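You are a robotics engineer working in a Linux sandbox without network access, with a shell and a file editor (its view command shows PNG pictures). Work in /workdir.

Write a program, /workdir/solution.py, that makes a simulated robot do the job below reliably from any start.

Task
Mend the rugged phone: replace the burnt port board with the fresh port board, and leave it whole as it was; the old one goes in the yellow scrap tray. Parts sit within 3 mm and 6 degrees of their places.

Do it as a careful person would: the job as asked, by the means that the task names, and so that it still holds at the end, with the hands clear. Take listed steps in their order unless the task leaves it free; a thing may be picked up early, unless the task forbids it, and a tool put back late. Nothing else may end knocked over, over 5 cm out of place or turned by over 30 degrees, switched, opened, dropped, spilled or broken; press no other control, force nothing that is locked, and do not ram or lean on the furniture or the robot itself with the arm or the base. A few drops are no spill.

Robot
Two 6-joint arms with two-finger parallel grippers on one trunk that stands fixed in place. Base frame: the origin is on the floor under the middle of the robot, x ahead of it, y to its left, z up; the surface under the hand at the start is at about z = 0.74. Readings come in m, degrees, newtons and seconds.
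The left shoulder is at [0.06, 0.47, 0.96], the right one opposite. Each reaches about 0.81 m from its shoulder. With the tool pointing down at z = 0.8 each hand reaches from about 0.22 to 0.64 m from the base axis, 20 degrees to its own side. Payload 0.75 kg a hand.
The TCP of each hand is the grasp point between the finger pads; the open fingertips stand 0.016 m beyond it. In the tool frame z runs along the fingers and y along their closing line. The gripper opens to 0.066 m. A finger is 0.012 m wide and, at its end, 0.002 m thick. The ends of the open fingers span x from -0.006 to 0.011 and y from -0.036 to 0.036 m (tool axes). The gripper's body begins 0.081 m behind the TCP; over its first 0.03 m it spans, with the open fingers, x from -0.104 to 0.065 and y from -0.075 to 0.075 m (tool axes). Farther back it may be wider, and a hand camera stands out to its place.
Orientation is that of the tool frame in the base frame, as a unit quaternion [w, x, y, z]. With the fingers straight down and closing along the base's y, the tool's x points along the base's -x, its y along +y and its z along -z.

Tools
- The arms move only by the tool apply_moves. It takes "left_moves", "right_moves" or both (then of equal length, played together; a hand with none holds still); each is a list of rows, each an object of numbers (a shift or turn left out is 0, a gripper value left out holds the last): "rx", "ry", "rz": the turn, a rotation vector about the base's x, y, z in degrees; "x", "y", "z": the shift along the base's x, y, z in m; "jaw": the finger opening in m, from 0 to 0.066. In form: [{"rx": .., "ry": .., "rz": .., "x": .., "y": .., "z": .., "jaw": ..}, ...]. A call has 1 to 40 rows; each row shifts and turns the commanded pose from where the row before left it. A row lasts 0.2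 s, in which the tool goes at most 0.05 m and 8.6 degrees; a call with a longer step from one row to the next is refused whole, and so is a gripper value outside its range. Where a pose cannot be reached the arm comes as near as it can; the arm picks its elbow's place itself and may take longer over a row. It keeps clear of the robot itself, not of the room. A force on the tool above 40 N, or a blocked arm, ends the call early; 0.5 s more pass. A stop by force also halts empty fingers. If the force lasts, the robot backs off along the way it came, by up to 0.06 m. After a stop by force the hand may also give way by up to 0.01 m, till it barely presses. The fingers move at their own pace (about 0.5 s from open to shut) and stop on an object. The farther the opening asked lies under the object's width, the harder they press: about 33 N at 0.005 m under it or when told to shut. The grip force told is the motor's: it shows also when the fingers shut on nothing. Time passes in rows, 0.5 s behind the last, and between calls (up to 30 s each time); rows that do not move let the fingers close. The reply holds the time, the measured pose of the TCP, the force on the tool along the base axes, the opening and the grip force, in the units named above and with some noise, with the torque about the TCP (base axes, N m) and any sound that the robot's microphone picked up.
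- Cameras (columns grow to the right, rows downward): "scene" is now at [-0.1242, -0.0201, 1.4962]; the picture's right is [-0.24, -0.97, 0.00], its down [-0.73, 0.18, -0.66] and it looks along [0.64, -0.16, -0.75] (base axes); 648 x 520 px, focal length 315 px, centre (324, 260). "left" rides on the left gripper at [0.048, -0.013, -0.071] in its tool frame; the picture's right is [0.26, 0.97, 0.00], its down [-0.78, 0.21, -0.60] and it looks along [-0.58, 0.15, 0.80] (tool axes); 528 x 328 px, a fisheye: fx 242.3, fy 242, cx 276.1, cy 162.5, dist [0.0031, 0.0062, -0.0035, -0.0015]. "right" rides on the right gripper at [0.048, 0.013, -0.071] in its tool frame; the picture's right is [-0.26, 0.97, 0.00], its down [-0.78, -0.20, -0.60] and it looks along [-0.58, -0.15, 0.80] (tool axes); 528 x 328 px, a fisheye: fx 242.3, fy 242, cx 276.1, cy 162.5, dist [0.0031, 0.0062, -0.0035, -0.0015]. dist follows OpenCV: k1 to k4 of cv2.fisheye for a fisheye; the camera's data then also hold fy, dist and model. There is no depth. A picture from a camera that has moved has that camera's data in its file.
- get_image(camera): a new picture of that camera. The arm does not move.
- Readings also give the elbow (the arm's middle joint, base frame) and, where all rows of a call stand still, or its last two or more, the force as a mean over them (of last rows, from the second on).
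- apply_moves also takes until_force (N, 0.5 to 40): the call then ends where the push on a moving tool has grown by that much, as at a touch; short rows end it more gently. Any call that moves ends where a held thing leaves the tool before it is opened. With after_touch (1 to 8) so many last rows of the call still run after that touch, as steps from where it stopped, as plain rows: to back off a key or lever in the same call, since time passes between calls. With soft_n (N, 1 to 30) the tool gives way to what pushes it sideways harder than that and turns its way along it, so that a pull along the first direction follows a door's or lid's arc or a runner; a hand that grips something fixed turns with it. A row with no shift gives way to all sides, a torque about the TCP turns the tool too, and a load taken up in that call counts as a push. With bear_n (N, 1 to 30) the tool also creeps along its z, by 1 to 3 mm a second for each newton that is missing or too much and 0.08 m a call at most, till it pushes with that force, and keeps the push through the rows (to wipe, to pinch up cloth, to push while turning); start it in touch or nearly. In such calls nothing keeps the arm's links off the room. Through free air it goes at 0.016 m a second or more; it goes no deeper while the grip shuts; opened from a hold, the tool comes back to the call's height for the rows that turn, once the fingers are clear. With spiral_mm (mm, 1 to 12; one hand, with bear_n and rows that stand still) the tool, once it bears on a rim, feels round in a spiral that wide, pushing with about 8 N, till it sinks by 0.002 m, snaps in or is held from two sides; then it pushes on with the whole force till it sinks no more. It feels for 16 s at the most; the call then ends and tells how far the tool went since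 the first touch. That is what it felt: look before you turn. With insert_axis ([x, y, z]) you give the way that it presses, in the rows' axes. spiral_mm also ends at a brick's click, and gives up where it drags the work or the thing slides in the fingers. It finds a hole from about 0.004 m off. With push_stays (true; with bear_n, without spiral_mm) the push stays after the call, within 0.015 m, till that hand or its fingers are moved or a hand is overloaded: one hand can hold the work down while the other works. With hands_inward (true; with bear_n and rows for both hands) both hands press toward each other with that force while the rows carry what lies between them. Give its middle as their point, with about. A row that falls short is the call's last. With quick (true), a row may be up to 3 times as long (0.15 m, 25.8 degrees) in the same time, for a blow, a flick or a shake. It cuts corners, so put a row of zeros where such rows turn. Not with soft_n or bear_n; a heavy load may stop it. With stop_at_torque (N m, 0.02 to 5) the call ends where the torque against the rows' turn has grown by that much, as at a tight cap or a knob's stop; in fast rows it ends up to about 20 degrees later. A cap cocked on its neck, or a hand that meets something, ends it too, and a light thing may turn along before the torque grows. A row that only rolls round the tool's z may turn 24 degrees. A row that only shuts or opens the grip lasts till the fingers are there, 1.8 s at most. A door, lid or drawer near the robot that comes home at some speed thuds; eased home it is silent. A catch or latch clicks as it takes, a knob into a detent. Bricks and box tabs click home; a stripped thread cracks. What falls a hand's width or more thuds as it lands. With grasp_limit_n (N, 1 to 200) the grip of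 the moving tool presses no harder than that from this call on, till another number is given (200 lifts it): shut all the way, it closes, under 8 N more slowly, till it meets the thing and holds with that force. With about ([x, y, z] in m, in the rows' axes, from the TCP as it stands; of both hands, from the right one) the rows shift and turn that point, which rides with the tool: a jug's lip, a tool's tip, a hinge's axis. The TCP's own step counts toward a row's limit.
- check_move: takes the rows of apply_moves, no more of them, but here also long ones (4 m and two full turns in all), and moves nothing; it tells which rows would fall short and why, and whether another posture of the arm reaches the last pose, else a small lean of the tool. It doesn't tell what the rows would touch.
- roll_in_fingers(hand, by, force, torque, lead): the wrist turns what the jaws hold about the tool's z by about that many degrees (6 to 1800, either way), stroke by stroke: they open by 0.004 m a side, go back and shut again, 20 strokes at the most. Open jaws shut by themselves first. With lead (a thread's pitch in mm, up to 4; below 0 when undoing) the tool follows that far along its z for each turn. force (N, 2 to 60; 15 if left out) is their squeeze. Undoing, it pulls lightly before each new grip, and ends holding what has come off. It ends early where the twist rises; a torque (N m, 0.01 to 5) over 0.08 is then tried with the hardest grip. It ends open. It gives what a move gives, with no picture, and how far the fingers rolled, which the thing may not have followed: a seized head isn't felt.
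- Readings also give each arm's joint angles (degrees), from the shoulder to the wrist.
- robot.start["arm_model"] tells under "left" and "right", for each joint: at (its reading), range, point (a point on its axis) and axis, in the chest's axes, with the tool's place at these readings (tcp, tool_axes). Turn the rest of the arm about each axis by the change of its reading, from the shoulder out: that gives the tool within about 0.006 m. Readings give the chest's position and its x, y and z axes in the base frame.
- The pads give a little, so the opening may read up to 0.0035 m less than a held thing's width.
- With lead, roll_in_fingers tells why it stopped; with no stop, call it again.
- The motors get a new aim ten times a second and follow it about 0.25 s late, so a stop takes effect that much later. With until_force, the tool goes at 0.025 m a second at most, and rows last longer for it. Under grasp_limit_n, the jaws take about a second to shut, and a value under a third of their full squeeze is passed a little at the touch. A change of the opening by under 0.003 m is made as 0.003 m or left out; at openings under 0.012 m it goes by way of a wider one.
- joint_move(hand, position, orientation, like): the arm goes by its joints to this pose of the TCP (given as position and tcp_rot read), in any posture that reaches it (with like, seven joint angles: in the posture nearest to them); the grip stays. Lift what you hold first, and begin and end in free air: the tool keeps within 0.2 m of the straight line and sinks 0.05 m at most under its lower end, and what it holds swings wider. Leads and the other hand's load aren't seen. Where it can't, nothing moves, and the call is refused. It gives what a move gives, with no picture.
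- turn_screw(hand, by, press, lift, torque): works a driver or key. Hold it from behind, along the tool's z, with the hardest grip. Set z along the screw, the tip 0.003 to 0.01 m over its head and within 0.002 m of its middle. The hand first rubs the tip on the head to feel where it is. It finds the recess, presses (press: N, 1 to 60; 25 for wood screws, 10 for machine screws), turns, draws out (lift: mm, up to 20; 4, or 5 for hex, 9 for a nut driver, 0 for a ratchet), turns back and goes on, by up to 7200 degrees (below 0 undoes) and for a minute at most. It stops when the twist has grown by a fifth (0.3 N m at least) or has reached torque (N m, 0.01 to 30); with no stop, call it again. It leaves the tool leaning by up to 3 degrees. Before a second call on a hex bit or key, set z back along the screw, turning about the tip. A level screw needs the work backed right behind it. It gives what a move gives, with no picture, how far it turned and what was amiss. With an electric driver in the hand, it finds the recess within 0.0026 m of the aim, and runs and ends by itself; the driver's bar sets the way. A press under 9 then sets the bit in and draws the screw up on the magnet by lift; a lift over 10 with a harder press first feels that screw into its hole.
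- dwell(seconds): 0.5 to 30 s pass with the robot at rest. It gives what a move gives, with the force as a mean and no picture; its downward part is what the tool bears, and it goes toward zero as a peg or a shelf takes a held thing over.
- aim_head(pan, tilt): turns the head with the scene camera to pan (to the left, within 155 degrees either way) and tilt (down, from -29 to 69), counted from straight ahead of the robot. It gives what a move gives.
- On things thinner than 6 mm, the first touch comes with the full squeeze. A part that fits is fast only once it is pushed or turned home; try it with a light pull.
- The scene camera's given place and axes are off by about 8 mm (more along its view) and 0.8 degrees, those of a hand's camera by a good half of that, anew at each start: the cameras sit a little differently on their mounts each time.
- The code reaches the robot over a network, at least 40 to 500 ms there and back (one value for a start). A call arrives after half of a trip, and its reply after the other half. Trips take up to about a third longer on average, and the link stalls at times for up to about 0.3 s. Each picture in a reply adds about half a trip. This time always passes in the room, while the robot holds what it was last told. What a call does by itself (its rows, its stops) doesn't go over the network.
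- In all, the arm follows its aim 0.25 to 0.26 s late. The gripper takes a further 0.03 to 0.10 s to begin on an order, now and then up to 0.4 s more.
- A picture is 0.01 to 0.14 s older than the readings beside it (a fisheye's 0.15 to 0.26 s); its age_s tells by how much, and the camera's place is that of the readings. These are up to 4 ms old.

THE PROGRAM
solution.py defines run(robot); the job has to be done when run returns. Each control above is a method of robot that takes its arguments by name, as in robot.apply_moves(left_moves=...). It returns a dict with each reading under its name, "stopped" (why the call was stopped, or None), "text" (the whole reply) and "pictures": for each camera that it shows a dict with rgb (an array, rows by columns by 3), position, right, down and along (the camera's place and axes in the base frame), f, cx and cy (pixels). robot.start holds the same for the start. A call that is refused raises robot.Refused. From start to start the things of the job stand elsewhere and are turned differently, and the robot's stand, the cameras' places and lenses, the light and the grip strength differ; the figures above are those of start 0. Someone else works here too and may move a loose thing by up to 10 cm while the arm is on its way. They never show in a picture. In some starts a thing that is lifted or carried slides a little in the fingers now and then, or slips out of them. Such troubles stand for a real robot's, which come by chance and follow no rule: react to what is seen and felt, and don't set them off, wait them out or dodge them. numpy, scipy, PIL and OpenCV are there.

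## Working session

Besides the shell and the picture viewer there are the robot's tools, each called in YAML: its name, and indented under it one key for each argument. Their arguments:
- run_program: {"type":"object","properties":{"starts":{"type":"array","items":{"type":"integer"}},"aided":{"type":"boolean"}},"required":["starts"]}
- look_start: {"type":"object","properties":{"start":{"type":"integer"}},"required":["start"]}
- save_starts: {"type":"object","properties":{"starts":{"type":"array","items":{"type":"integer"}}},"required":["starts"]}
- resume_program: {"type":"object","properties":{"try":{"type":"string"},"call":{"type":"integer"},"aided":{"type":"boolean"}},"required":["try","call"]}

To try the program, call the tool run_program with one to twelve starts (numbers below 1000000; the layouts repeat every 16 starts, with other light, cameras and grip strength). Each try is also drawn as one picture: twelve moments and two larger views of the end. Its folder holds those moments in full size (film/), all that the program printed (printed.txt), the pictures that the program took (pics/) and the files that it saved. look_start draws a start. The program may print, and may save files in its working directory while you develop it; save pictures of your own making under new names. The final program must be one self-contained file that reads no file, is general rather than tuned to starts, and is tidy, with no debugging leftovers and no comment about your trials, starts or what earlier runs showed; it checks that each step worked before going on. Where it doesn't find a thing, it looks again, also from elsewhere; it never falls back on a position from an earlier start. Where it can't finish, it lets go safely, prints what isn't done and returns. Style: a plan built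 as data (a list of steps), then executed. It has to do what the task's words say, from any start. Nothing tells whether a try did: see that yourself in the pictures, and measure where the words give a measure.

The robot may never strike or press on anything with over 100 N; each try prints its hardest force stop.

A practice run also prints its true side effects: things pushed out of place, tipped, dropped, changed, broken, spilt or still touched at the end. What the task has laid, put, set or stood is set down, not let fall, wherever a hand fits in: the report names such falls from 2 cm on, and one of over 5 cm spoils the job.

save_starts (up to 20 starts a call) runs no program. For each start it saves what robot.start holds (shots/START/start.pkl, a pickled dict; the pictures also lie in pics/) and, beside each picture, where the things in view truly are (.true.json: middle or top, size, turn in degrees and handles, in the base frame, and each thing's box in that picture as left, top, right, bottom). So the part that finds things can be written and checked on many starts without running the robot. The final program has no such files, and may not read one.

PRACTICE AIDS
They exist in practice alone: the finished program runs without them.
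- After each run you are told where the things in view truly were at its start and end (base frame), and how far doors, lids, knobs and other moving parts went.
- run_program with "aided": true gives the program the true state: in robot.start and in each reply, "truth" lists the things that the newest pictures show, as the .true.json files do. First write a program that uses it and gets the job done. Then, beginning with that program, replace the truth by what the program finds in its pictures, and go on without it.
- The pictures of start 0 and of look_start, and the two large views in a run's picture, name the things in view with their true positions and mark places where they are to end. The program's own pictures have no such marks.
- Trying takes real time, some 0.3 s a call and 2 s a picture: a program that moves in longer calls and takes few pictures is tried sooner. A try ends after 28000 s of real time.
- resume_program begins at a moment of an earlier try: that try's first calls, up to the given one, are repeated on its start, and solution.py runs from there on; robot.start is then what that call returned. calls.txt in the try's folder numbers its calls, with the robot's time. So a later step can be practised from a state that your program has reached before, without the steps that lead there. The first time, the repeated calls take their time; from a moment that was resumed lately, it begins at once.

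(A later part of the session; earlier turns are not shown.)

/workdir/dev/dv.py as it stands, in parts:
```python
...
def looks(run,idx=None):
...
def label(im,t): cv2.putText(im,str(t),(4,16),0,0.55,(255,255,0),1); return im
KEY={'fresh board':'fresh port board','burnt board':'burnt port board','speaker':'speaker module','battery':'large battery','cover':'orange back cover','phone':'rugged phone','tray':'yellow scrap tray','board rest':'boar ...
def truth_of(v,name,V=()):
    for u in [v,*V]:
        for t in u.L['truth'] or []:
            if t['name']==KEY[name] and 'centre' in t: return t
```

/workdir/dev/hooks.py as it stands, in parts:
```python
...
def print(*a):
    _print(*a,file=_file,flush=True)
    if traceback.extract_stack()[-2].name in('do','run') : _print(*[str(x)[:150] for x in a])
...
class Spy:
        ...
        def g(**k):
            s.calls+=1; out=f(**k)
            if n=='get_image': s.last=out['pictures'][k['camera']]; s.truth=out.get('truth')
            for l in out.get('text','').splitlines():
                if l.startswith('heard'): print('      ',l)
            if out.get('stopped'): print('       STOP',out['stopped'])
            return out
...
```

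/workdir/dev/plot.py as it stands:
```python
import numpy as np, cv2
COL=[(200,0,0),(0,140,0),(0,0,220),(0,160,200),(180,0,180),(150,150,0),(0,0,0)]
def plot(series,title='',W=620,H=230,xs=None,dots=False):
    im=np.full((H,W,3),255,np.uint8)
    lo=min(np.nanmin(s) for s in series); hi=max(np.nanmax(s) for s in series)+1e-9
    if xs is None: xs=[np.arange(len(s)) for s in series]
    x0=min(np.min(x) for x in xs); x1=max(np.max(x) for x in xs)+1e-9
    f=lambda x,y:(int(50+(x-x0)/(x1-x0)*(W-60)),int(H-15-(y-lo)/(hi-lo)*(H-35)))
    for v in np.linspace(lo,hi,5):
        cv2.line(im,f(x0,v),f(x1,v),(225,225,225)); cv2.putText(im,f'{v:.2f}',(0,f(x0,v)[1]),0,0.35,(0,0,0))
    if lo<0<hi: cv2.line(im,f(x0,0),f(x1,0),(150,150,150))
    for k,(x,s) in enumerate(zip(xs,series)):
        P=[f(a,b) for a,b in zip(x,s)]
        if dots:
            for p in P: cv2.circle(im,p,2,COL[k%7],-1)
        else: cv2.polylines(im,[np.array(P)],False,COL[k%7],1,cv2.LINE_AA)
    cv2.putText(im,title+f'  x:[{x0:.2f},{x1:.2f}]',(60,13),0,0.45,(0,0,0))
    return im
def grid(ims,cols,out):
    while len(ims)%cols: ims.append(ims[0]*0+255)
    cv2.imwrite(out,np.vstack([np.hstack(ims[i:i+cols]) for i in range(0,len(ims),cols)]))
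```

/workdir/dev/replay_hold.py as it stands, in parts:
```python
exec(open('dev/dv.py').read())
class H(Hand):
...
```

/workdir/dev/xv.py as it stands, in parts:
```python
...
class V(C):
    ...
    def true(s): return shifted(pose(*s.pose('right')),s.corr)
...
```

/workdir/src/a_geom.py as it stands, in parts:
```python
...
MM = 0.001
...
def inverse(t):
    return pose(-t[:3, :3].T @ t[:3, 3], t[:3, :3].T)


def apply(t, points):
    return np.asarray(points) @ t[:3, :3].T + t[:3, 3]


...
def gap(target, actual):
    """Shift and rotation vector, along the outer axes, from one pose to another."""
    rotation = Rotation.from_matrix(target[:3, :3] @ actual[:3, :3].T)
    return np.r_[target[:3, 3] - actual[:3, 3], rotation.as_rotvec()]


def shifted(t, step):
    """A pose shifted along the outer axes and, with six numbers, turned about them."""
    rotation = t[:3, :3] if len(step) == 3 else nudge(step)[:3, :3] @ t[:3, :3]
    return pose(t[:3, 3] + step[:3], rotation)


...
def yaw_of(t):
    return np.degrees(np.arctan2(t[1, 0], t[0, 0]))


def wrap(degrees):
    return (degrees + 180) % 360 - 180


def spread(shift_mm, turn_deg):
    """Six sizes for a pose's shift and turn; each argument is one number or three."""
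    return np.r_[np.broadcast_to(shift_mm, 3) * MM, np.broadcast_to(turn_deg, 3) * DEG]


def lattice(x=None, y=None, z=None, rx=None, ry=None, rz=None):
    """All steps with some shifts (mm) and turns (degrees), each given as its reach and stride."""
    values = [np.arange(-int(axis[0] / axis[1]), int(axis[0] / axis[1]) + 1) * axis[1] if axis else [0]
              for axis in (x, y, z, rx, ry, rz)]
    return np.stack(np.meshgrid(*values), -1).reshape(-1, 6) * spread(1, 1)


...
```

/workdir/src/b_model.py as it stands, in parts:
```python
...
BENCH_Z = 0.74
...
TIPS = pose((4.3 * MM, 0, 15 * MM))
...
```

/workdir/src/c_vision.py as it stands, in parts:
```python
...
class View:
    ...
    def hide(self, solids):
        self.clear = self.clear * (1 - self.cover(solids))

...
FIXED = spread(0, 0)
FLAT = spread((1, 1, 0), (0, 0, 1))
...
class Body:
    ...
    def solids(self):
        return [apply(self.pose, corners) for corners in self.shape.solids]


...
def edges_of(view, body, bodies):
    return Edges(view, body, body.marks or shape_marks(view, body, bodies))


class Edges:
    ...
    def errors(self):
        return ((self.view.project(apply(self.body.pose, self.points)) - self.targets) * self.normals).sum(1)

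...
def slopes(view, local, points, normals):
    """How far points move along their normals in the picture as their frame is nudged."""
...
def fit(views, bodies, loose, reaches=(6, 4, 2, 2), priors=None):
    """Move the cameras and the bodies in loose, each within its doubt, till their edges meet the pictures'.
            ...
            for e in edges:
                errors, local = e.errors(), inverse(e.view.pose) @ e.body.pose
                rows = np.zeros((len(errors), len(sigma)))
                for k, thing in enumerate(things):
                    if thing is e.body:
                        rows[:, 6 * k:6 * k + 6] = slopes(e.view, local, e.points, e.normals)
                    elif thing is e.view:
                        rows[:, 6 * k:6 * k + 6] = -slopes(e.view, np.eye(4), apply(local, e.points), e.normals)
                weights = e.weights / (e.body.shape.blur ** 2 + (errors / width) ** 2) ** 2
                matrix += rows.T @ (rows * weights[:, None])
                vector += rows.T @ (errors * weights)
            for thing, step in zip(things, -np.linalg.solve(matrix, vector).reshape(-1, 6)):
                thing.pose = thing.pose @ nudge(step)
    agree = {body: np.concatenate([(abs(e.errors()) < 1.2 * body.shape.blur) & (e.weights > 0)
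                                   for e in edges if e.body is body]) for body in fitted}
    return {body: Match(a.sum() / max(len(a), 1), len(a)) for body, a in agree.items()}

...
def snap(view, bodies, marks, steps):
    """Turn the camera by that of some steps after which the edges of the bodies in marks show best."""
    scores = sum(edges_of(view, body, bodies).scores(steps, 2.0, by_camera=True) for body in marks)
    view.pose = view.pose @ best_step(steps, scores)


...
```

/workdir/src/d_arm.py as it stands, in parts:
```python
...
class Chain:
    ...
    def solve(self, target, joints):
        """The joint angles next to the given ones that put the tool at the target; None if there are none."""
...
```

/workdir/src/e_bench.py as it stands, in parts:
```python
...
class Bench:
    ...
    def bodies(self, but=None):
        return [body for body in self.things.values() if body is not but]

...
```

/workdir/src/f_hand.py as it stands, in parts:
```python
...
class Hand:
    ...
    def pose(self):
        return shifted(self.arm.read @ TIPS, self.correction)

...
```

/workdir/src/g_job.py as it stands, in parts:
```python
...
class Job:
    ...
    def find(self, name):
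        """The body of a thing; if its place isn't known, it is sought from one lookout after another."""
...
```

View /workdir/pics/s1.png

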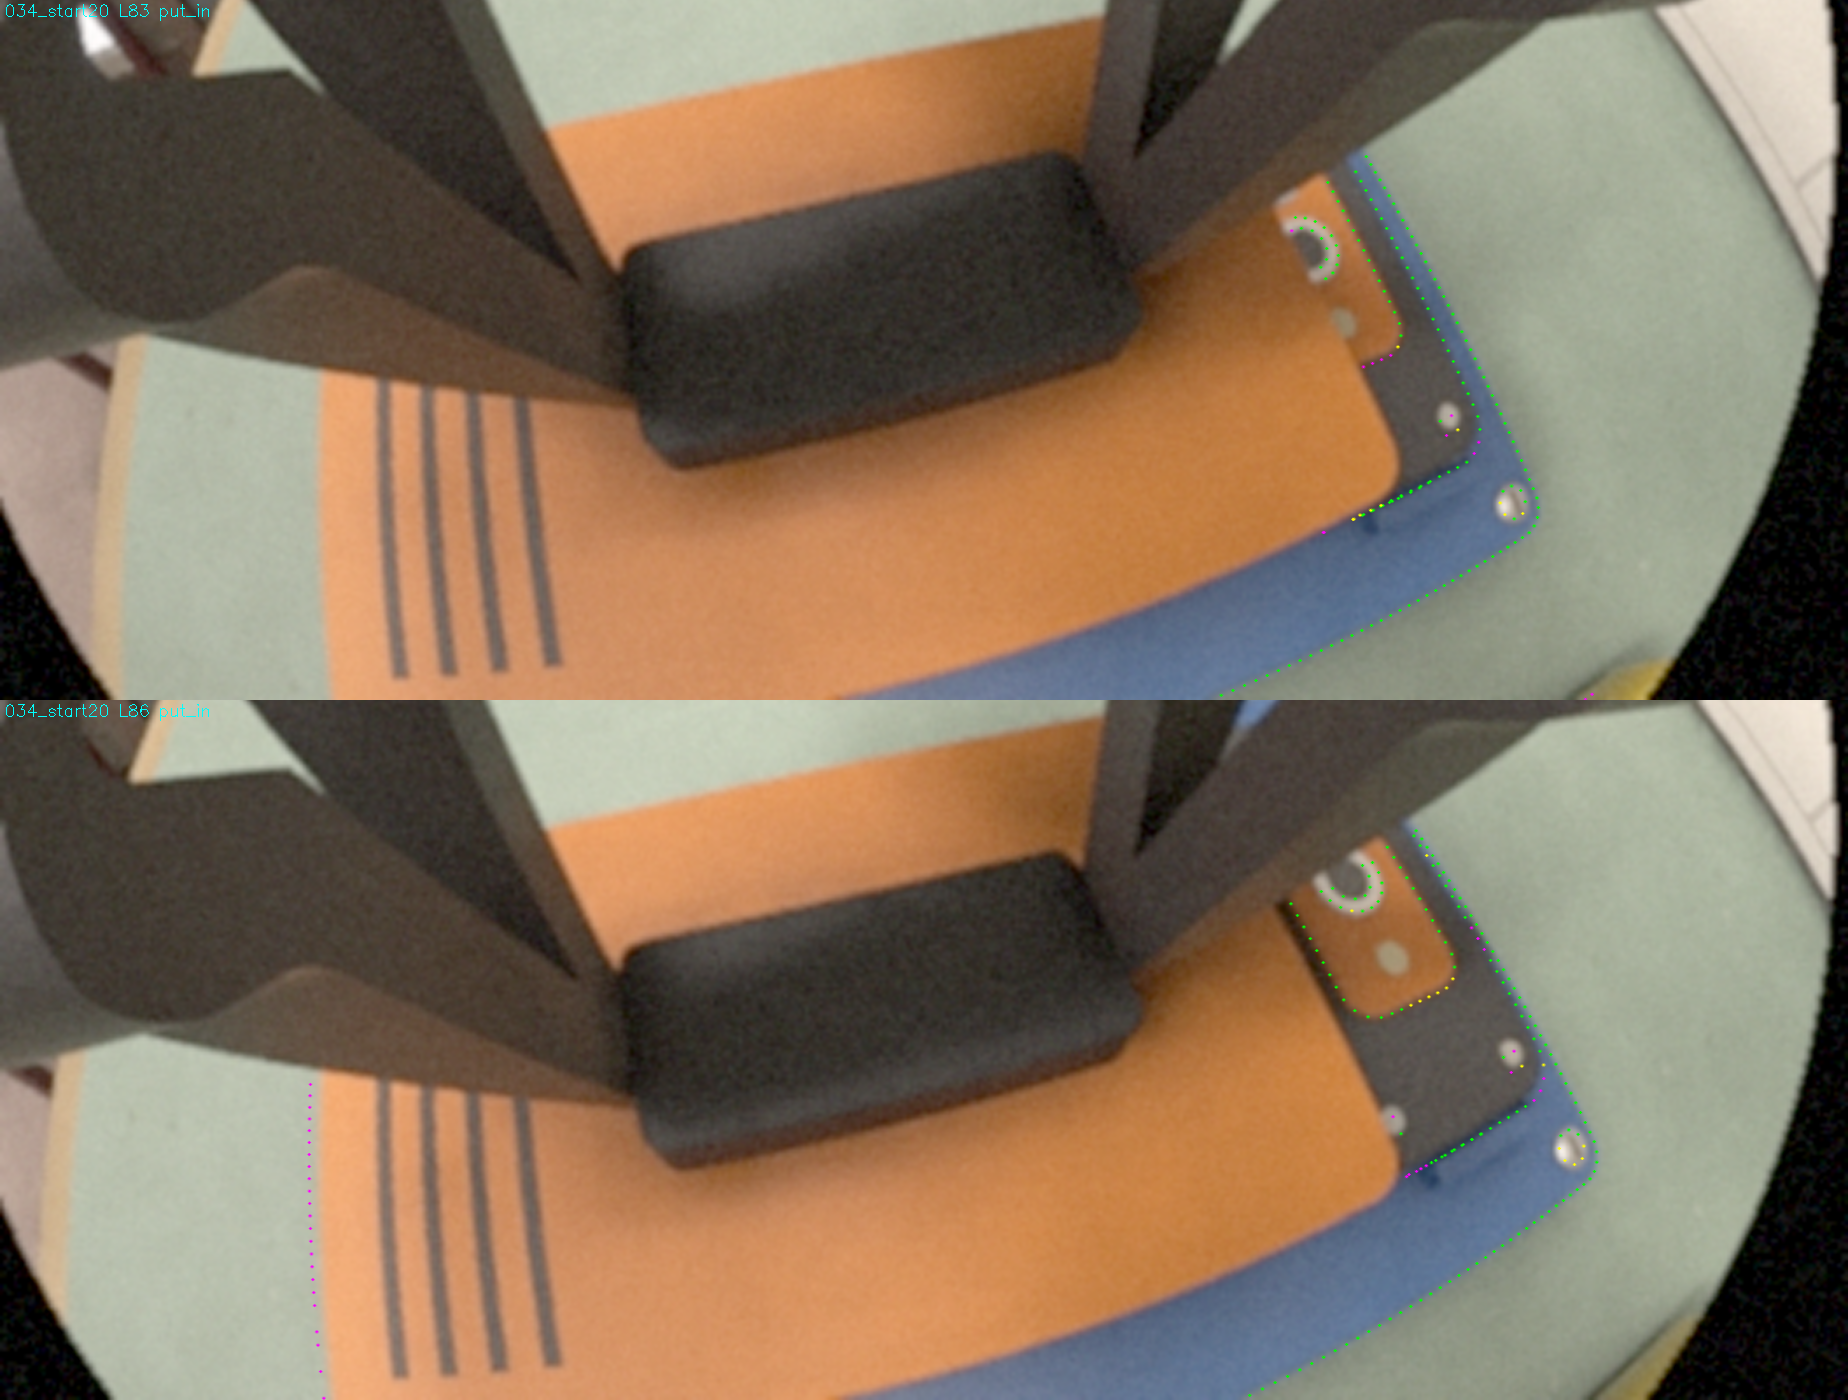

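```bash
cd /workdir && cat > /tmp/lens.py <<'EOF'
exec(open('dev/dv.py').read())
def lens(run):
    V=[v for v in looks(run) if not v.L['held']][::3]
    base=(V[0].focal.copy(),V[0].centre.copy(),np.array(V[0].dist))
    P=np.zeros(5); sc=np.array([0.01,0.01,1,1,0.01])
    def setl(v,P):
        v.focal=base[0]*(1+P[0]*0.01)*np.array([1,1+P[1]*0.01]); v.centre=base[1]+P[2:4]; v.dist=base[2]+np.array([P[4]*0.01,0,0,0])
    for it in range(3):
        Hs=np.eye(5)*1e-3; gs=np.zeros(5); rr=[]
        for v in V:
            setl(v,P); B=v.bench.bodies(); M=[b for b in B if b.name in('holder','phone','cover','battery','board rest')]
            fit([v],B,{v:spread(5,2),**{b:FIXED if b.name=='holder' else FLAT for b in M}},(2,))
            J=[];R=[];W=[]
            for k,b in enumerate(M):
                e=edges_of(v,b,B); e.find(2); r=e.errors(); local=inverse(v.pose)@b.pose
                j=np.zeros((len(r),5+6+3*len(M)))
                for q in range(5):
                    Q=P.copy(); Q[q]+=0.01; setl(v,Q); j[:,q]=(e.errors()-r)/0.01
                setl(v,P)
                j[:,5:11]=-slopes(v,np.eye(4),apply(local,e.points),e.normals)
                if b.name!='holder': j[:,11+3*k:14+3*k]=slopes(v,local,e.points,e.normals)[:,[0,1,5]]
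                J.append(j);R.append(r);W.append(e.weights/(1+(r/0.6)**2)**2)
            J,R,W=np.vstack(J),np.concatenate(R),np.concatenate(W); rr.append(R[W>0])
            H=J.T@(J*W[:,None])+np.diag(np.r_[np.zeros(5),np.full(J.shape[1]-5,1e3)]); g=J.T@(W*R)
            K=H[:5,5:]@np.linalg.inv(H[5:,5:]); Hs+=H[:5,:5]-K@H[5:,:5]; gs+=g[:5]-K@g[5:]
        P=P-1.0*np.linalg.solve(Hs,gs)
        if it==0: m0=np.median(abs(np.concatenate(rr)))
    print(run,'told',base[0],base[1],'f%,aspect%,cx,cy,k1%',P.round(2),'+-',np.sqrt(np.diag(np.linalg.inv(Hs))).round(2),'median %.3f -> %.3f'%(m0,np.median(abs(np.concatenate(rr)))))
for r in sys.argv[1:]: lens(r)
EOF
python3 /tmp/lens.py 034_start18 034_start20 034_start24 034_start25 032_start19 032_start23; python3 - <<'EOF'
import pickle,numpy as np
print(np.array(pickle.load(open('/workdir/runs/034_start20/looks.pkl','rb'))['model']['right']['range']))
EOF
```

```text
034_start18 told [242.3 242. ] [276.1 162.5] f%,aspect%,cx,cy,k1% [-0.23 -0.01 -2.95 -0.38 -0.14] +- [0.19 0.08 0.81 0.54 0.11] median 0.177 -> 0.175
034_start20 told [242.3 242. ] [276.1 162.5] f%,aspect%,cx,cy,k1% [-0.85 -0.17 -0.79 -0.93  0.22] +- [0.26 0.11 0.92 0.64 0.15] median 0.241 -> 0.235
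034_start24 told [242.3 242. ] [276.1 162.5] f%,aspect%,cx,cy,k1% [-0.41 -0.15 -3.24 -0.41 -0.08] +- [0.2  0.09 0.87 0.58 0.12] median 0.198 -> 0.196
034_start25 told [242.3 242. ] [276.1 162.5] f%,aspect%,cx,cy,k1% [-0.6  -0.16 -3.08 -1.05 -0.09] +- [0.21 0.09 0.78 0.55 0.12] median 0.229 -> 0.222
032_start19 told [242.3 242. ] [276.1 162.5] f%,aspect%,cx,cy,k1% [-0.79 -0.43 -1.37  0.54  0.18] +- [0.24 0.12 0.8  0.67 0.13] median 0.259 -> 0.255
032_start23 told [242.3 242. ] [276.1 162.5] f%,aspect%,cx,cy,k1% [-1.   -0.39 -2.42  0.1   0.21] +- [0.24 0.11 0.83 0.64 0.13] median 0.233 -> 0.231
[[-175.  175.]
 [-104.   70.]
 [   0.    0.]
 [   2.  178.]
 [-175.  175.]
 [-105.  126.]
 [-175.  175.]]
```

```bash
cd /workdir && cat > /tmp/c.py <<'EOF'
exec(open('dev/dv.py').read())
for r in ('034_start18','034_start20','034_start24','034_start25'):
    D=pickle.load(open(f'runs/{r}/looks.pkl','rb'))['looks']
    print(r)
    ph=inverse(D[0]['things']['phone'][0])
    for i,L in enumerate(D):
        hand=shifted(L['read']@TIPS,L['correction']); p=ph@hand
        if abs(p[0,3])<0.02 and abs(p[1,3]-0.011)<0.02 and abs(wrap(yaw_of(p)-180))<20:
            print('  L%d'%i,L['tag'],L['held'] or '',(p[:3,3]/MM).round(0),(L['correction']/spread(1,1)).round(1))
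EOF
python3 /tmp/c.py
```

```text
034_start18
  L2 take  [ 1.  9. 54.] [-16.7  -5.9  -1.2  -1.5  -1.1   5.2]
  L3 take  [ 1. 13. 36.] [-16.6  -6.   -1.5  -1.6  -1.1   5.3]
  L4 take  [-0. 12. 34.] [-16.5  -6.2  -1.5  -1.6  -1.1   5.3]
  L5 take  [-0. 12. 24.] [-16.9  -6.1  -1.3  -1.5  -1.1   5.5]
  L6 hold  [-1. 11. 21.] [-16.8  -6.   -1.5  -1.5  -1.1   5.5]
  L7 take cover [-1. 10. 34.] [-16.7  -6.2  -1.2  -1.5  -1.1   5.2]
  L82 put_in cover [-1. 10. 44.] [-16.6  -7.1  -4.7  -2.2  -0.8   5.2]
  L83 put_in cover [-1. 13. 28.] [-16.8  -6.7  -3.4  -2.2  -1.    5.3]
  L84 put_in cover [-0. 11. 28.] [-16.7  -6.8  -3.2  -2.1  -1.1   5.3]
  L85 put_in cover [-1. 11. 26.] [-16.7  -6.8  -3.   -2.   -1.1   5.3]
  L86 examine  [-1. 12. 48.] [-16.2  -5.6  -2.2  -1.9  -1.1   5. ]
  L88 close_up  [ 1. 18. 42.] [-16.4  -4.9  -2.2  -2.1  -0.8   5.2]
  L89 close_up  [ 0. 21. 32.] [-16.3  -5.   -2.3  -2.2  -0.8   5.3]
034_start20
  L2 take  [ 2. 10. 53.] [-3.5 11.5  2.1  4.4  3.5 -1.7]
  L3 take  [ 0. 11. 36.] [-3.9 12.   1.8  4.5  3.7 -1.7]
  L4 take  [ 0. 12. 33.] [-3.8 11.8  1.7  4.4  3.7 -1.7]
  L5 take  [ 0. 12. 25.] [-3.8 11.6  1.6  4.4  3.7 -1.8]
  L6 hold  [-2. 11. 22.] [-4.  11.9  1.6  4.4  3.6 -1.8]
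  L7 take cover [-4. 11. 31.] [-4.  11.6  1.7  4.4  3.7 -1.8]
  L83 put_in cover [-2. 10. 45.] [-3.6 10.6 -3.7  3.   4.1 -1.7]
  L84 put_in cover [-2. 12. 28.] [-4.  10.1 -3.4  2.9  4.  -1.8]
  L85 put_in cover [-1. 12. 28.] [-3.9 10.4 -3.5  2.9  3.9 -1.7]
  L86 put_in cover [-2. 11. 28.] [-4.1 10.4 -3.4  2.9  3.8 -1.7]
  L87 examine  [-0. 12. 51.] [-3.3 12.5  1.1  3.9  3.4 -1.9]
  L89 close_up  [ 2. 19. 42.] [-3.7 12.   0.6  3.9  4.1 -1.5]
  L90 close_up  [-1. 18. 32.] [-3.9 11.5  0.2  3.9  4.1 -1.6]
034_start24
  L2 take  [-4. 10. 55.] [  8.3 -18.4  -1.5  -2.9   0.4   0.7]
  L3 take  [-2. 10. 35.] [  8.6 -18.3  -1.5  -2.8   0.3   0.8]
  L4 take  [-1. 11. 35.] [  8.3 -18.5  -1.3  -2.8   0.4   0.8]
  L5 take  [-1. 12. 27.] [  8.3 -18.3  -1.2  -2.8   0.3   0.9]
  L6 hold  [-1. 12. 21.] [  8.2 -18.3  -1.5  -2.9   0.3   0.9]
  L7 take cover [-1. 12. 32.] [  9.1 -17.8  -1.2  -2.7   0.1   0.8]
  L82 put_in cover [ 1. 13. 48.] [  8.9 -18.1  -3.5  -3.6   1.    0.7]
  L83 put_in cover [-0. 14. 33.] [  8.5 -18.4  -2.8  -3.6   0.8   0.7]
  L84 put_in cover [-1. 12. 30.] [  8.5 -17.6  -1.6  -3.2   0.6   0.8]
  L85 put_in cover [-2. 12. 27.] [  8.3 -17.6  -1.6  -3.2   0.6   0.9]
  L86 put_in cover [-1. 12. 27.] [  8.6 -17.8  -1.7  -3.2   0.7   0.9]
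  L87 examine  [ 0. 12. 47.] [  8.5 -17.5  -2.3  -3.3   0.3   0.6]
  L89 close_up  [-1. 17. 41.] [  8.8 -17.6  -1.6  -3.2   0.5   0.5]
  L90 close_up  [-1. 18. 35.] [  8.9 -17.9  -1.8  -3.3   0.5   0.6]
034_start25
  L2 take  [-1. 13. 48.] [-6.1 -2.4  1.2  0.9  3.5 -1.8]
  L3 take  [-2. 11. 35.] [-6.3 -2.4  1.2  0.9  3.5 -1.8]
  L4 take  [-2. 11. 35.] [-6.3 -2.4  1.2  0.9  3.5 -1.8]
  L5 take  [-1. 12. 25.] [-6.1 -2.3  1.3  1.   3.4 -1.8]
  L6 hold  [-1. 11. 22.] [-6.  -2.2  1.4  0.8  3.4 -2.1]
  L7 take cover [-2. 11. 33.] [-6.1 -2.3  0.9  0.7  3.5 -2. ]
  L83 put_in cover [-5. 12. 45.] [-6.1 -1.2  0.1  0.   3.9 -1.7]
  L84 put_in cover [-1. 12. 28.] [-6.  -1.8 -0.4  0.1  4.  -1.9]
  L85 put_in cover [-2. 12. 28.] [-6.  -1.9 -0.3  0.1  4.  -1.9]
  L86 put_in cover [-3. 11. 26.] [-5.9 -1.8 -0.5  0.2  4.1 -1.8]
  L87 examine  [-2. 11. 51.] [-5.5 -1.7  0.   0.4  3.5 -2.3]
  L89 close_up  [ 2. 17. 42.] [-5.4 -2.2  0.1  0.4  3.7 -2.2]
  L90 close_up  [-3. 22. 31.] [-6.  -1.  -0.3  0.3  3.7 -1.8]
```

```bash
cd /workdir && cat > /tmp/rep.py <<'EOF'
exec(open('dev/dv.py').read())
import types
src=open('src/c_vision.py').read()
def run(r,mem,d0,d1,t0,t1,wt):
    exec(src.replace('weights = e.weights /',f'weights = {wt} * e.weights /'),globals())
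    V=looks(r); fixes=[(V[0].L['read'],V[0].L['correction'])]; phone=V[0].L['things']['phone'][0]; out={}
    hold=V[0].L['things']['holder'][0]; true=pose((*(truth_of(V[0],'phone',V)['centre'][:2] if 0 else (0.5,-0.135)),BENCH_Z))@inverse(hold)
    for v in V[1:]:
        L=v.L; b=v.bench; b.things['phone'].pose=phone; held=L['held'] and b.things[L['held']]
        ways=np.array([np.linalg.norm(gap(L['read'],rd)/spread(150,90)) for rd,_ in fixes]); 
        k=(ways+0.1*(np.arange(len(ways))<len(ways)-1)).argmin() if mem else -1
        u=min(ways[k],1.5); c=fixes[k][1]; hand=shifted(L['read']@TIPS,c); v.pose=hand@L['mount']
        if held: held.pose=hand@L['grip']; v.hide(held.solids())
        bodies=b.bodies(held); before={t:t.pose for t in [v]+bodies}; reach=(0.5+2.5*u,0.5)
        snap(v,bodies,bodies,lattice(rx=reach,ry=reach))
        fit([v],bodies,{v:spread(d0+d1*u,t0+t1*u),**{x:FIXED if x.name=='holder' else FLAT for x in bodies}},priors=before)
        hand=v.pose@inverse(L['mount']); c2=gap(hand,L['read']@TIPS); fixes.append((L['read'],c2)); phone=b.things['phone'].pose
        if held and truth_of(v,held.name):
            P=np.vstack(held.shape.solids); mid=(P.max(0)+P.min(0))/2
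            e=(apply(true@hand@L['grip'],mid)-truth_of(v,held.name)['centre'])/MM
            out.setdefault((held.name[:3],L['tag']=='put_in'),[]).append(e)
    return out
R=sys.argv[2:]
for cfg in eval(sys.argv[1]):
    print(cfg)
    for r in R:
        o=run(r,*cfg)
        print('  ',r,' '.join(f"{k[0]}{'*'*k[1]}[{e[-1][0]:.1f},{e[-1][1]:.1f},{e[-1][2]:.1f}]" for k,e in o.items()))
EOF
(python3 /tmp/rep.py "[(0,0.8,4,0.35,1.4,1),(1,0.3,3,0.15,1.3,1)]" 034_start18 034_start20 034_start25 > /tmp/o1 &  python3 /tmp/rep.py "[(1,0.3,3,0.15,1.3,0.3),(1,0.2,2,0.1,1.0,0.3)]" 034_start18 034_start20 034_start25 > /tmp/o2; wait); cat /tmp/o1 /tmp/o2
```

```text
(0, 0.8, 4, 0.35, 1.4, 1)
   034_start18 cov[0.3,0.0,-1.0] bat[-0.0,0.0,0.2] spe[-0.1,1.0,0.4] bur[0.5,0.1,-0.9] fre[0.2,0.4,0.1] fre*[0.5,-0.7,0.5] spe*[0.3,-0.0,-0.3] bat*[-0.2,0.3,-0.3] cov*[-0.4,-0.1,-2.2]
   034_start20 cov[1.2,1.0,-0.8] bat[-0.0,-0.0,-0.0] spe[0.2,1.0,-0.6] bur[1.6,-0.8,-1.2] fre[0.1,-0.3,-0.3] fre*[-0.2,0.2,0.4] spe*[0.1,-0.7,0.2] bat*[-0.3,0.3,-0.5] cov*[-0.0,-1.4,-5.9]
   034_start25 cov[0.6,-0.2,-1.0] bat[-0.6,0.8,-0.3] spe[-0.4,0.5,0.1] bur[-0.6,-0.7,-0.0] fre[-0.8,0.6,-1.0] fre*[0.8,-0.1,0.1] spe*[0.4,-0.4,0.1] bat*[-0.0,0.6,-0.0] cov*[0.3,0.6,-2.4]
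(1, 0.3, 3, 0.15, 1.3, 1)
   034_start18 cov[-0.2,-0.3,-0.9] bat[0.1,0.1,0.1] spe[-0.1,1.0,0.3] bur[0.5,0.1,-0.7] fre[0.2,0.5,0.2] fre*[0.5,-0.6,0.4] spe*[0.4,0.0,-0.4] bat*[-0.2,0.5,-0.3] cov*[-0.2,0.5,-0.5]
   034_start20 cov[1.1,0.7,-0.8] bat[0.2,0.4,-0.1] spe[-0.0,0.8,-0.3] bur[-6.4,2.3,4.4] fre[0.0,-0.4,-0.2] fre*[-0.3,0.2,0.4] spe*[0.1,-0.6,0.1] bat*[-0.3,0.4,-0.5] cov*[0.4,-0.0,-0.4]
   034_start25 cov[1.0,-0.8,-1.0] bat[-0.4,0.7,-0.5] spe[-0.4,0.5,0.1] bur[-0.7,-0.6,0.1] fre[-0.8,0.7,-0.9] fre*[0.8,-0.1,0.1] spe*[0.4,-0.3,0.0] bat*[-0.0,0.8,-0.1] cov*[0.2,0.1,-0.7]
(1, 0.3, 3, 0.15, 1.3, 0.3)
   034_start18 cov[-0.1,-0.4,-0.9] bat[0.0,0.2,0.0] spe[0.0,0.9,0.2] bur[0.6,0.1,-0.6] fre[0.2,0.5,0.2] fre*[0.4,-0.6,0.4] spe*[0.4,0.0,-0.4] bat*[-0.2,0.5,-0.3] cov*[-0.2,0.6,-0.4]
   034_start20 cov[0.9,0.6,-0.7] bat[0.3,0.4,0.1] spe[-0.2,0.7,-0.1] bur[-8.5,2.0,5.8] fre[-0.2,-0.5,0.2] fre*[-0.4,0.3,0.3] spe*[0.0,-0.5,0.1] bat*[-0.2,0.4,-0.6] cov*[0.4,-0.0,-0.4]
   034_start25 cov[0.8,-0.9,-0.9] bat[-0.4,0.7,-0.5] spe[-0.4,0.3,0.0] bur[-0.7,-0.5,0.3] fre[-0.8,0.7,-0.9] fre*[0.7,-0.2,0.1] spe*[0.4,-0.3,-0.0] bat*[-0.0,0.8,-0.1] cov*[0.2,0.1,-0.7]
(1, 0.2, 2, 0.1, 1.0, 0.3)
   034_start18 cov[0.3,-0.6,-0.9] bat[-0.1,0.2,-0.0] spe[0.1,0.9,0.2] bur[0.7,0.1,-0.6] fre[0.2,0.6,0.2] fre*[0.3,-0.7,0.4] spe*[0.4,0.0,-0.4] bat*[-0.2,0.5,-0.2] cov*[-0.2,0.7,-0.3]
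   034_start20 cov[0.3,0.6,-0.0] bat[0.4,0.4,0.2] spe[-0.5,0.4,-0.0] bur[-6.9,2.1,4.6] fre[-0.6,-0.5,0.7] fre*[-0.5,0.4,0.3] spe*[-0.1,-0.4,0.1] bat*[-0.2,0.4,-0.6] cov*[0.4,-0.0,-0.4]
   034_start25 cov[0.6,-1.4,-0.9] bat[-0.5,0.6,-0.5] spe[-0.3,0.2,0.0] bur[-0.9,-0.5,0.5] fre[-0.9,0.6,-0.8] fre*[0.6,-0.2,0.1] spe*[0.4,-0.3,-0.1] bat*[-0.0,0.8,-0.0] cov*[0.1,0.1,-0.6]
```

```bash
cd /workdir && sed -i 's/^        if held and truth_of(v,held.name):/        if VERB: print(f"L{v.i}",L["tag"],L["held"],"from",k,"u %.2f"%u,"dc",((c2-c)\/spread(1,1)).round(1),"vs log",((c2-L["correction"])\/spread(1,1)).round(1),(hand[:3,3]\/MM).round(0),round(yaw_of(hand)-180))\n&/; s/^R=sys.argv\[2:\]/R=sys.argv[2:]; VERB=len(R)==1/' /tmp/rep.py; python3 /tmp/rep.py "[(1,0.3,3,0.15,1.3,1)]" 034_start20 | cut -c1-190; grep -E "L(38|39|40|41) " runs/034_start20/log.txt | cut -c1-220
```

```text
(1, 0.3, 3, 0.15, 1.3, 1)
L1 find None from 0 u 0.98 dc [ 1.  -2.   0.2 -1.7  1.1 -1.1] vs log [-0.2 -0.2 -0.1  0.  -0.   0. ] [245. -12. 859.] -1
L2 take None from 0 u 1.50 dc [ 3.7 -0.9 -2.5  0.5 -0.9 -0.8] vs log [-0. -0.  0.  0. -0.  0.] [ 502. -111.  803.] 0
L3 take None from 2 u 0.12 dc [-0.4  0.4 -0.3  0.1  0.2  0. ] vs log [-0. -0.  0.  0. -0.  0.] [ 500. -110.  786.] 0
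L4 take None from 3 u 0.02 dc [ 0.1 -0.2 -0.1 -0.1 -0.  -0. ] vs log [-0. -0.  0.  0. -0.  0.] [ 500. -109.  783.] 0
L5 take None from 4 u 0.05 dc [ 0.  -0.2 -0.1 -0.   0.  -0. ] vs log [-0. -0.  0.  0. -0.  0.] [ 500. -109.  775.] 0
L6 hold None from 5 u 0.03 dc [-0.2  0.2  0.1  0.  -0.  -0. ] vs log [ 0.  -0.1  0.   0.   0.   0. ] [ 498. -110.  772.] 0
L7 take cover from 6 u 0.06 dc [-0.1 -0.2  0.1 -0.1  0.  -0. ] vs log [ 0.  -0.1  0.   0.   0.   0. ] [ 496. -110.  781.] -360
L8 lay_aside cover from 7 u 1.36 dc [ 0.3 -0.7  0.9 -1.6  1.  -1.3] vs log [-0.  -0.1  0.1 -0.  -0.  -0. ] [363. -97. 799.] -91
L9 set_down cover from 8 u 0.24 dc [ 0.5 -0.5 -0.1 -0.1 -0.2 -0.4] vs log [-0.1  0.   0.3  0.1  0.1  0.1] [361. -96. 763.] -90
L10 set_down cover from 9 u 0.05 dc [ 0.1  0.1  0.  -0.  -0.  -0.1] vs log [-0.  -0.1  0.2  0.1  0.1  0.1] [361. -95. 757.] -90
L11 set_down None from 8 u 0.04 dc [ 0.3 -0.1 -0.1 -0.1 -0.1 -0. ] vs log [-0.  -0.3  0.1  0.2  0.   0.1] [361. -93. 798.] -90
L12 take None from 7 u 1.02 dc [-0.1  0.4 -0.5  0.1  0.6 -0. ] vs log [-0.   0.1  0.  -0.  -0.  -0. ] [ 499. -114.  796.] -269
L13 take None from 12 u 0.13 dc [-0.3  0.2 -0.4  0.   0.1 -0.1] vs log [ 0. -0.  0. -0.  0.  0.] [ 500. -116.  776.] -270
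L14 take None from 13 u 0.03 dc [-0.  -0.  -0.  -0.   0.  -0.1] vs log [ 0. -0. -0.  0.  0.  0.] [ 500. -116.  772.] -270
L15 take None from 14 u 0.07 dc [ 0.2 -0.1  0.  -0.1 -0.  -0.1] vs log [ 0. -0. -0.  0.  0.  0.] [ 500. -115.  762.] -270
L16 hold None from 15 u 0.02 dc [-0.   0.2 -0.1  0.   0.  -0.1] vs log [ 0.  -0.1  0.   0.   0.   0. ] [ 500. -115.  759.] -270
L17 take battery from 16 u 0.07 dc [-0.1 -0.   0.1 -0.1 -0.   0. ] vs log [ 0.1 -0.1 -0.   0.   0.1  0. ] [ 499. -116.  770.] -270
L18 lay_aside battery from 17 u 1.12 dc [ 1.4  0.7 -0.6  0.3 -1.   0.6] vs log [ 0.1 -0.1  0.1  0.   0.   0. ] [ 595. -250.  789.] -284
L19 set_down battery from 18 u 0.25 dc [-0.1 -0.3 -0.1 -0.1  0.1 -0.2] vs log [ 0.1  0.   0.   0.  -0.   0. ] [ 591. -248.  752.] -285
L20 set_down battery from 19 u 0.06 dc [ 0.  -0.2 -0.1 -0.1 -0.   0. ] vs log [ 0.2  0.1  0.1  0.  -0.   0.1] [ 592. -248.  744.] -285
L21 set_down None from 18 u 0.05 dc [-0.2  0.6 -0.   0.2  0.1  0.2] vs log [-0.3  0.5  0.3 -0.7  0.  -0.1] [ 592. -247.  797.] -284
L22 take None from 2 u 0.42 dc [-0.6 -3.9 -2.6 -0.7  0.9 -0.2] vs log [-0.1 -0.  -0.  -0.  -0.   0. ] [481. -61. 797.] -360
L23 take None from 22 u 0.17 dc [ 0.9 -0.2  0.2 -0.1 -0.2 -0.2] vs log [-0.1 -0.   0.   0.  -0.   0.1] [482. -58. 772.] 0
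L24 take None from 23 u 0.00 dc [ 0.1  0.   0.1 -0.  -0.  -0. ] vs log [-0.  -0.   0.   0.  -0.   0.1] [482. -58. 773.] 0
L25 take None from 24 u 0.02 dc [-0.1 -0.3 -0.2 -0.1  0.  -0.1] vs log [-0.  0.  0.  0.  0.  0.] [483. -59. 770.] 0
L26 hold None from 25 u 0.04 dc [ 0.   0.1 -0.2  0.   0.  -0.1] vs log [-0.1 -0.   0.   0.   0.   0.1] [482. -60. 764.] -360
L27 take speaker from 26 u 0.05 dc [-0.4 -0.1  0.3 -0.1  0.  -0.1] vs log [ 0.   0.  -0.1 -0.  -0.   0. ] [479. -62. 771.] -360
L28 lay_aside speaker from 27 u 0.48 dc [-0.1 -0.   0.4 -0.5  0.3  0.1] vs log [-0.2 -0.2  0.2  0.1  0.   0.1] [419. -25. 789.] -360
L29 set_down speaker from 28 u 0.25 dc [ 0.7 -0.  -0.2 -0.1 -0.1 -0.4] vs log [-0.1 -0.1  0.1  0.1  0.   0.1] [420. -25. 752.] -1
L30 set_down speaker from 29 u 0.05 dc [ 0.1 -0.2 -0.1 -0.1 -0.1 -0.1] vs log [-0.2 -0.1  0.3  0.2  0.1  0.1] [420. -26. 745.] 0
L31 set_down None from 28 u 0.05 dc [ 0.1  0.1  0.2 -0.  -0.   0. ] vs log [-0.2 -0.2  0.2  0.1 -0.   0.1] [417. -26. 797.] -360
L32 take None from 22 u 0.21 dc [ 1.2 -1.3 -1.2 -0.1 -0.3 -0. ] vs log [-0.1 -0.   0.1  0.   0.   0. ] [514. -63. 797.] -1
L33 take None from 32 u 0.17 dc [ 0.2 -0.1 -0.1 -0.   0.  -0. ] vs log [-0.1 -0.   0.   0.  -0.   0. ] [514. -61. 772.] -1
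L34 take None from 33 u 0.03 dc [ 0.1 -0.1  0.2 -0.1 -0.  -0. ] vs log [-0.1  0.   0.  -0.  -0.   0.1] [512. -62. 768.] -1
L35 take None from 34 u 0.04 dc [ 0.   0.1 -0.1  0.   0.  -0. ] vs log [-0.1  0.   0.   0.  -0.1  0.1] [512. -61. 763.] 0
L36 hold None from 35 u 0.01 dc [-0.1 -0.1 -0.  -0.   0.1 -0. ] vs log [-0.   0.  -0.  -0.  -0.1  0.1] [513. -61. 762.] 0
L37 take burnt board from 36 u 0.09 dc [-0.  -0.1  0.   0.   0.  -0. ] vs log [-0.  0. -0. -0. -0.  0.] [512. -60. 775.] 0
L38 scrap burnt board from 7 u 1.09 dc [-3.2 -2.4  1.8  0.6 -0.5 -2.5] vs log [-5.9  6.6  6.5  2.7  0.5  0.1] [ 357. -189.  796.] -3
L39 set_down burnt board from 38 u 0.23 dc [ 1.  -4.  -0.1 -1.4 -0.2 -1. ] vs log [-7.7  2.8  5.7  1.7  0.7 -0.6] [ 356. -192.  761.] -1
L40 set_down burnt board from 39 u 0.06 dc [ 0.2  0.  -0.1  0.   0.  -0.1] vs log [-7.9  2.9  5.3  1.7  0.8 -0.6] [ 353. -190.  753.] -1
L41 set_down None from 38 u 0.08 dc [ 0.5 -2.5  0.7 -0.6  0.1 -0.9] vs log [-6.5  2.9  6.1  1.8  0.3 -1. ] [ 354. -186.  805.] -1
L42 scrap None from 41 u 0.00 dc [ 0.1 -0.7 -0.1 -0.3  0.1  0.1] vs log [-6.3  2.3  6.1  1.5  0.4 -0.9] [ 354. -187.  805.] -1
L43 take None from 31 u 0.50 dc [-0.  -1.8 -0.6 -0.9  0.1 -0.4] vs log [-0.2 -0.2  0.2  0.1 -0.   0.1] [344. -14. 797.] -6
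L44 take None from 43 u 0.22 dc [ 0.9 -0.4 -0.8 -0.  -0.2 -0.4] vs log [-0.1 -0.1  0.1  0.  -0.   0.1] [352. -15. 763.] -8
L45 take None from 44 u 0.02 dc [-0.1 -0.4 -0.  -0.2  0.1 -0.1] vs log [-0.1 -0.1  0.1  0.1 -0.   0.1] [350. -15. 765.] -8
L46 take None from 45 u 0.06 dc [ 0.4 -0.1  0.   0.  -0.1 -0.1] vs log [-0.2 -0.1  0.1  0.  -0.   0.1] [350. -14. 757.] -8
L47 hold None from 46 u 0.00 dc [ 0.1  0.2 -0.1  0.  -0.   0.1] vs log [-0.2 -0.1  0.1  0.1  0.   0.1] [350. -14. 757.] -8
L48 take fresh board from 47 u 0.11 dc [-0.1  0.2 -0.2 -0.1  0.1  0.1] vs log [-0.  -0.1  0.1  0.1  0.   0.1] [350. -12. 773.] -8
L49 put_in fresh board from 32 u 0.06 dc [ 0.3 -0.2  0.3 -0.1 -0.1 -0. ] vs log [-0.5 -0.  -0.1 -0.  -0.   0.2] [512. -60. 790.] -359
L50 put_in fresh board from 34 u 0.02 dc [-0.1  0.  -0.1  0.   0.1 -0. ] vs log [-0.1  0.  -0.  -0.  -0.1  0.1] [512. -60. 767.] -359
L51 put_in fresh board from 50 u 0.01 dc [ 0.1 -0.2  0.1 -0.  -0.  -0. ] vs log [-0.2  0.  -0.  -0.  -0.1  0.1] [513. -60. 767.] -359
L52 examine None from 32 u 0.04 dc [-0.2  0.2 -0.  -0.   0.1  0.1] vs log [-0.1  0.  -0.  -0.  -0.1 -0. ] [511. -60. 796.] -360
L53 examine None from 22 u 0.13 dc [ 1.  -2.1 -0.8 -0.4 -0.1 -0.6] vs log [-0.  -0.1  0.2  0.1  0.1  0. ] [466. -60. 797.] 0
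L54 take None from 31 u 0.02 dc [-0.1  0.1 -0.2  0.1  0.1 -0. ] vs log [-0.2 -0.1  0.2  0.  -0.   0. ] [418. -23. 798.] -360
L55 take None from 29 u 0.01 dc [-0.1 -0.2 -0.2 -0.   0.  -0.1] vs log [-0.2 -0.1  0.2  0.1  0.   0.1] [420. -27. 753.] -1
L56 take None from 55 u 0.00 dc [ 0.1  0.  -0.  -0.  -0.  -0. ] vs log [-0.2 -0.1  0.2  0.1  0.   0.1] [420. -27. 753.] -1
L57 take None from 56 u 0.04 dc [-0.2 -0.5 -0.2 -0.1  0.1 -0.2] vs log [-0.1 -0.1  0.2  0.1  0.   0.1] [419. -27. 746.] -1
L58 hold None from 57 u 0.02 dc [ 0.5  0.6  0.2  0.1 -0.2  0.1] vs log [-0.3 -0.1  0.4  0.2  0.2  0. ] [421. -24. 745.] 0
L59 take speaker from 58 u 0.10 dc [ 0.2  0.  -0.1 -0.1  0.  -0. ] vs log [-0.1 -0.1  0.2  0.1  0.   0.1] [421. -23. 760.] 0
L60 put_in speaker from 22 u 0.06 dc [ 0.8 -0.7  0.2 -0.1 -0.2 -0.1] vs log [-0.2 -0.   0.1  0.  -0.   0.1] [484. -60. 790.] 0
L61 put_in speaker from 25 u 0.01 dc [-0.   0.2  0.   0.1  0.  -0. ] vs log [-0.   0.  -0.1 -0.  -0.   0. ] [483. -59. 770.] -360
L62 put_in speaker from 61 u 0.02 dc [-0.1 -0.2 -0.2  0.   0.  -0.1] vs log [-0.  0. -0. -0. -0.  0.] [484. -59. 767.] -360
L63 examine None from 22 u 0.03 dc [ 0.4 -0.1  0.2 -0.  -0.2 -0. ] vs log [-0.1 -0.   0.   0.  -0.   0. ] [481. -59. 795.] -360
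L64 examine None from 53 u 0.20 dc [-0.4  1.3  1.  -0.   0.  -0. ] vs log [-0.  -0.1  0.   0.1 -0.   0. ] [437. -59. 796.] -360
L65 take None from 21 u 0.02 dc [ 0.3 -0.1  0.1  0.  -0.1  0. ] vs log [-0.2  0.7  0.1 -0.8  0.  -0. ] [ 593. -245.  798.] -284
L66 take None from 19 u 0.03 dc [-0.  -0.1 -0.3  0.   0.   0. ] vs log [-0.1  0.4  0.3 -0.8 -0.1  0. ] [ 591. -248.  757.] -285
L67 take None from 66 u 0.01 dc [ 0.3  0.2 -0.1  0.1 -0.1 -0.1] vs log [-0.2  0.3  0.3 -0.8 -0.   0. ] [ 593. -246.  756.] -285
L68 take None from 67 u 0.08 dc [-0.  -0.3 -0.   0.1 -0.  -0. ] vs log [ 0.1  0.5  0.2 -0.6 -0.1  0.1] [ 593. -249.  744.] -285
L69 hold None from 68 u 0.02 dc [-0.2  0.2 -0.2  0.1  0.1 -0. ] vs log [ 0.5  0.3  0.2 -0.6 -0.2  0. ] [ 594. -247.  743.] -285
L70 take battery from 69 u 0.08 dc [ 0.1 -0.1 -0.1 -0.1 -0.   0. ] vs log [ 0.5  0.3  0.  -0.6 -0.2 -0.1] [ 594. -247.  755.] -285
L71 put_in battery from 12 u 0.08 dc [-0.5  0.2 -0.1  0.1  0.1  0. ] vs log [-0.   0.   0.1 -0.1 -0.  -0. ] [ 495. -111.  787.] -271
L72 put_in battery from 15 u 0.02 dc [ 0.1  0.1 -0.1  0.  -0.1  0. ] vs log [ 0.   0.1  0.  -0.1  0.  -0. ] [ 501. -114.  764.] -270
L73 put_in battery from 72 u 0.01 dc [-0.2 -0.2  0.2 -0.   0.  -0. ] vs log [ 0.1  0.1 -0.  -0.   0.1  0. ] [ 499. -115.  764.] -270
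L74 put_in battery from 73 u 0.00 dc [ 0.1 -0.   0.1  0.  -0.1 -0. ] vs log [ 0.1  0.1 -0.  -0.   0.1  0. ] [ 499. -114.  764.] -270
L75 examine None from 12 u 0.03 dc [-0.5  0.2 -0.1  0.   0.2  0.1] vs log [-0.  0.  0. -0. -0. -0.] [ 499. -114.  798.] -270
L76 examine None from 75 u 0.32 dc [ 0.6  0.3 -0.5  0.1 -0.4 -0.5] vs log [-0.  0. -0. -0. -0. -0.] [ 502. -161.  798.] -271
L77 take None from 8 u 0.04 dc [-0.5  0.2 -0.3 -0.   0.1 -0. ] vs log [ 0.1 -0.4  0.1  0.2  0.1  0.1] [361. -93. 802.] -91
L78 take None from 9 u 0.02 dc [-0.1  0.2 -0.3 -0.  -0.  -0.1] vs log [ 0.  -0.5  0.   0.2  0.   0.1] [363. -96. 765.] -92
L79 take None from 78 u 0.01 dc [ 0.1  0.1  0.  -0.1 -0.  -0. ] vs log [ 0.  -0.6  0.   0.2  0.   0.1] [362. -96. 765.] -91
L80 take None from 79 u 0.07 dc [ 0.2  0.  -0.  -0.1 -0.1 -0.1] vs log [ 0.  -0.4  0.   0.1  0.   0.1] [361. -95. 755.] -91
L81 hold None from 80 u 0.01 dc [ 0.6 -0.  -0.6 -0.  -0.2 -0. ] vs log [ 0.  -0.2  0.   0.2  0.   0.2] [363. -95. 754.] -91
L82 take cover from 81 u 0.10 dc [-0.3  0.   0.2 -0.1  0.2 -0. ] vs log [-0.1 -0.3  0.2  0.1 -0.1  0. ] [363. -93. 770.] -91
L83 put_in cover from 2 u 0.04 dc [-0.2  0.2 -0.1  0.   0.1  0.1] vs log [-0.   1.1  5.6  1.5 -0.5  0.1] [ 498. -110.  801.] -358
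L84 put_in cover from 83 u 0.12 dc [-0.1 -0.2  0.  -0.1  0.1 -0.1] vs log [ 0.3  1.5  5.4  1.6 -0.3  0.1] [ 498. -107.  784.] -1
L85 put_in cover from 84 u 0.01 dc [ 0.2  0.2 -0.1  0.1 -0.   0.1] vs log [ 0.4  1.4  5.4  1.6 -0.3  0. ] [ 499. -108.  784.] 0
L86 put_in cover from 85 u 0.01 dc [-0.  0. -0.  0.  0. -0.] vs log [ 0.5  1.3  5.3  1.6 -0.2  0. ] [ 499. -108.  783.] -1
L87 examine None from 86 u 0.13 dc [ 0.3 -0.3 -0.7 -0.2 -0.1 -0.2] vs log [ 0.1 -1.   0.1  0.4  0.1  0.1] [ 500. -109.  801.] -1
L88 examine None from 87 u 0.32 dc [-1.1 -0.1 -1.  -0.4  0.  -0.5] vs log [-0.  -0.8 -0.1  0.2 -0.1  0.1] [ 451. -108.  796.] -1
L89 close_up None from 3 u 0.07 dc [-0.  -0.5 -1.  -0.4  0.2  0.2] vs log [-0.3 -0.7  0.2  0.3 -0.2  0. ] [ 502. -103.  792.] 0
L90 close_up None from 89 u 0.07 dc [-0.1 -0.3 -0.5 -0.1  0.1 -0.1] vs log [-0.2 -0.4  0.1  0.2 -0.1  0.1] [ 499. -104.  782.] 0
   034_start20 cov[1.1,0.7,-0.8] bat[0.2,0.4,-0.1] spe[-0.0,0.8,-0.3] bur[-6.4,2.3,4.4] fre[0.0,-0.4,-0.2] fre*[-0.3,0.2,0.4] spe*[0.1,-0.6,0.1] bat*[-0.3,0.4,-0.5] cov*[0.4,-0.0,-0.4]
  220 #128 L38 scrap tips [-136.6  -72.8   39.3] dc [ 1.3 -3.3 -1.2 -1.3 -1.7 -2.3] burn:0.97/371 hold:0.96/111 phon:0.65/49 cove:0.94/184 batt:0.95/142 spea:0.92/93 tray:0.75/68 boar:1.00/14
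  223 #130 L39 set_down tips [-135.7  -72.8    5.3] dc [ 2.8 -0.2  0.7 -0.4 -0.5 -0.3] burn:0.97/371 hold:0.98/98 phon:0.73/114 cove:0.96/100 batt:0.81/124 spea:0.91/47 tray:0.98/64
  226 #132 L40 set_down tips [-138.4  -70.8   -2.5] dc [ 0.4 -0.1  0.2 -0.  -0.  -0.1] burn:0.99/371 hold:0.95/96 phon:0.72/138 cove:1.00/86 batt:0.70/117 spea:0.87/31 tray:0.98/60
  231 #135 L41 set_down tips [-138.9  -67.4   48.9] dc [-2.1  1.4  0.1  0.6  0.8  0.6] hold:0.99/124 phon:0.84/215 cove:0.94/194 batt:0.90/165 spea:0.88/77 burn:0.99/74 tray:0.80/84 boar:1.00/48
```

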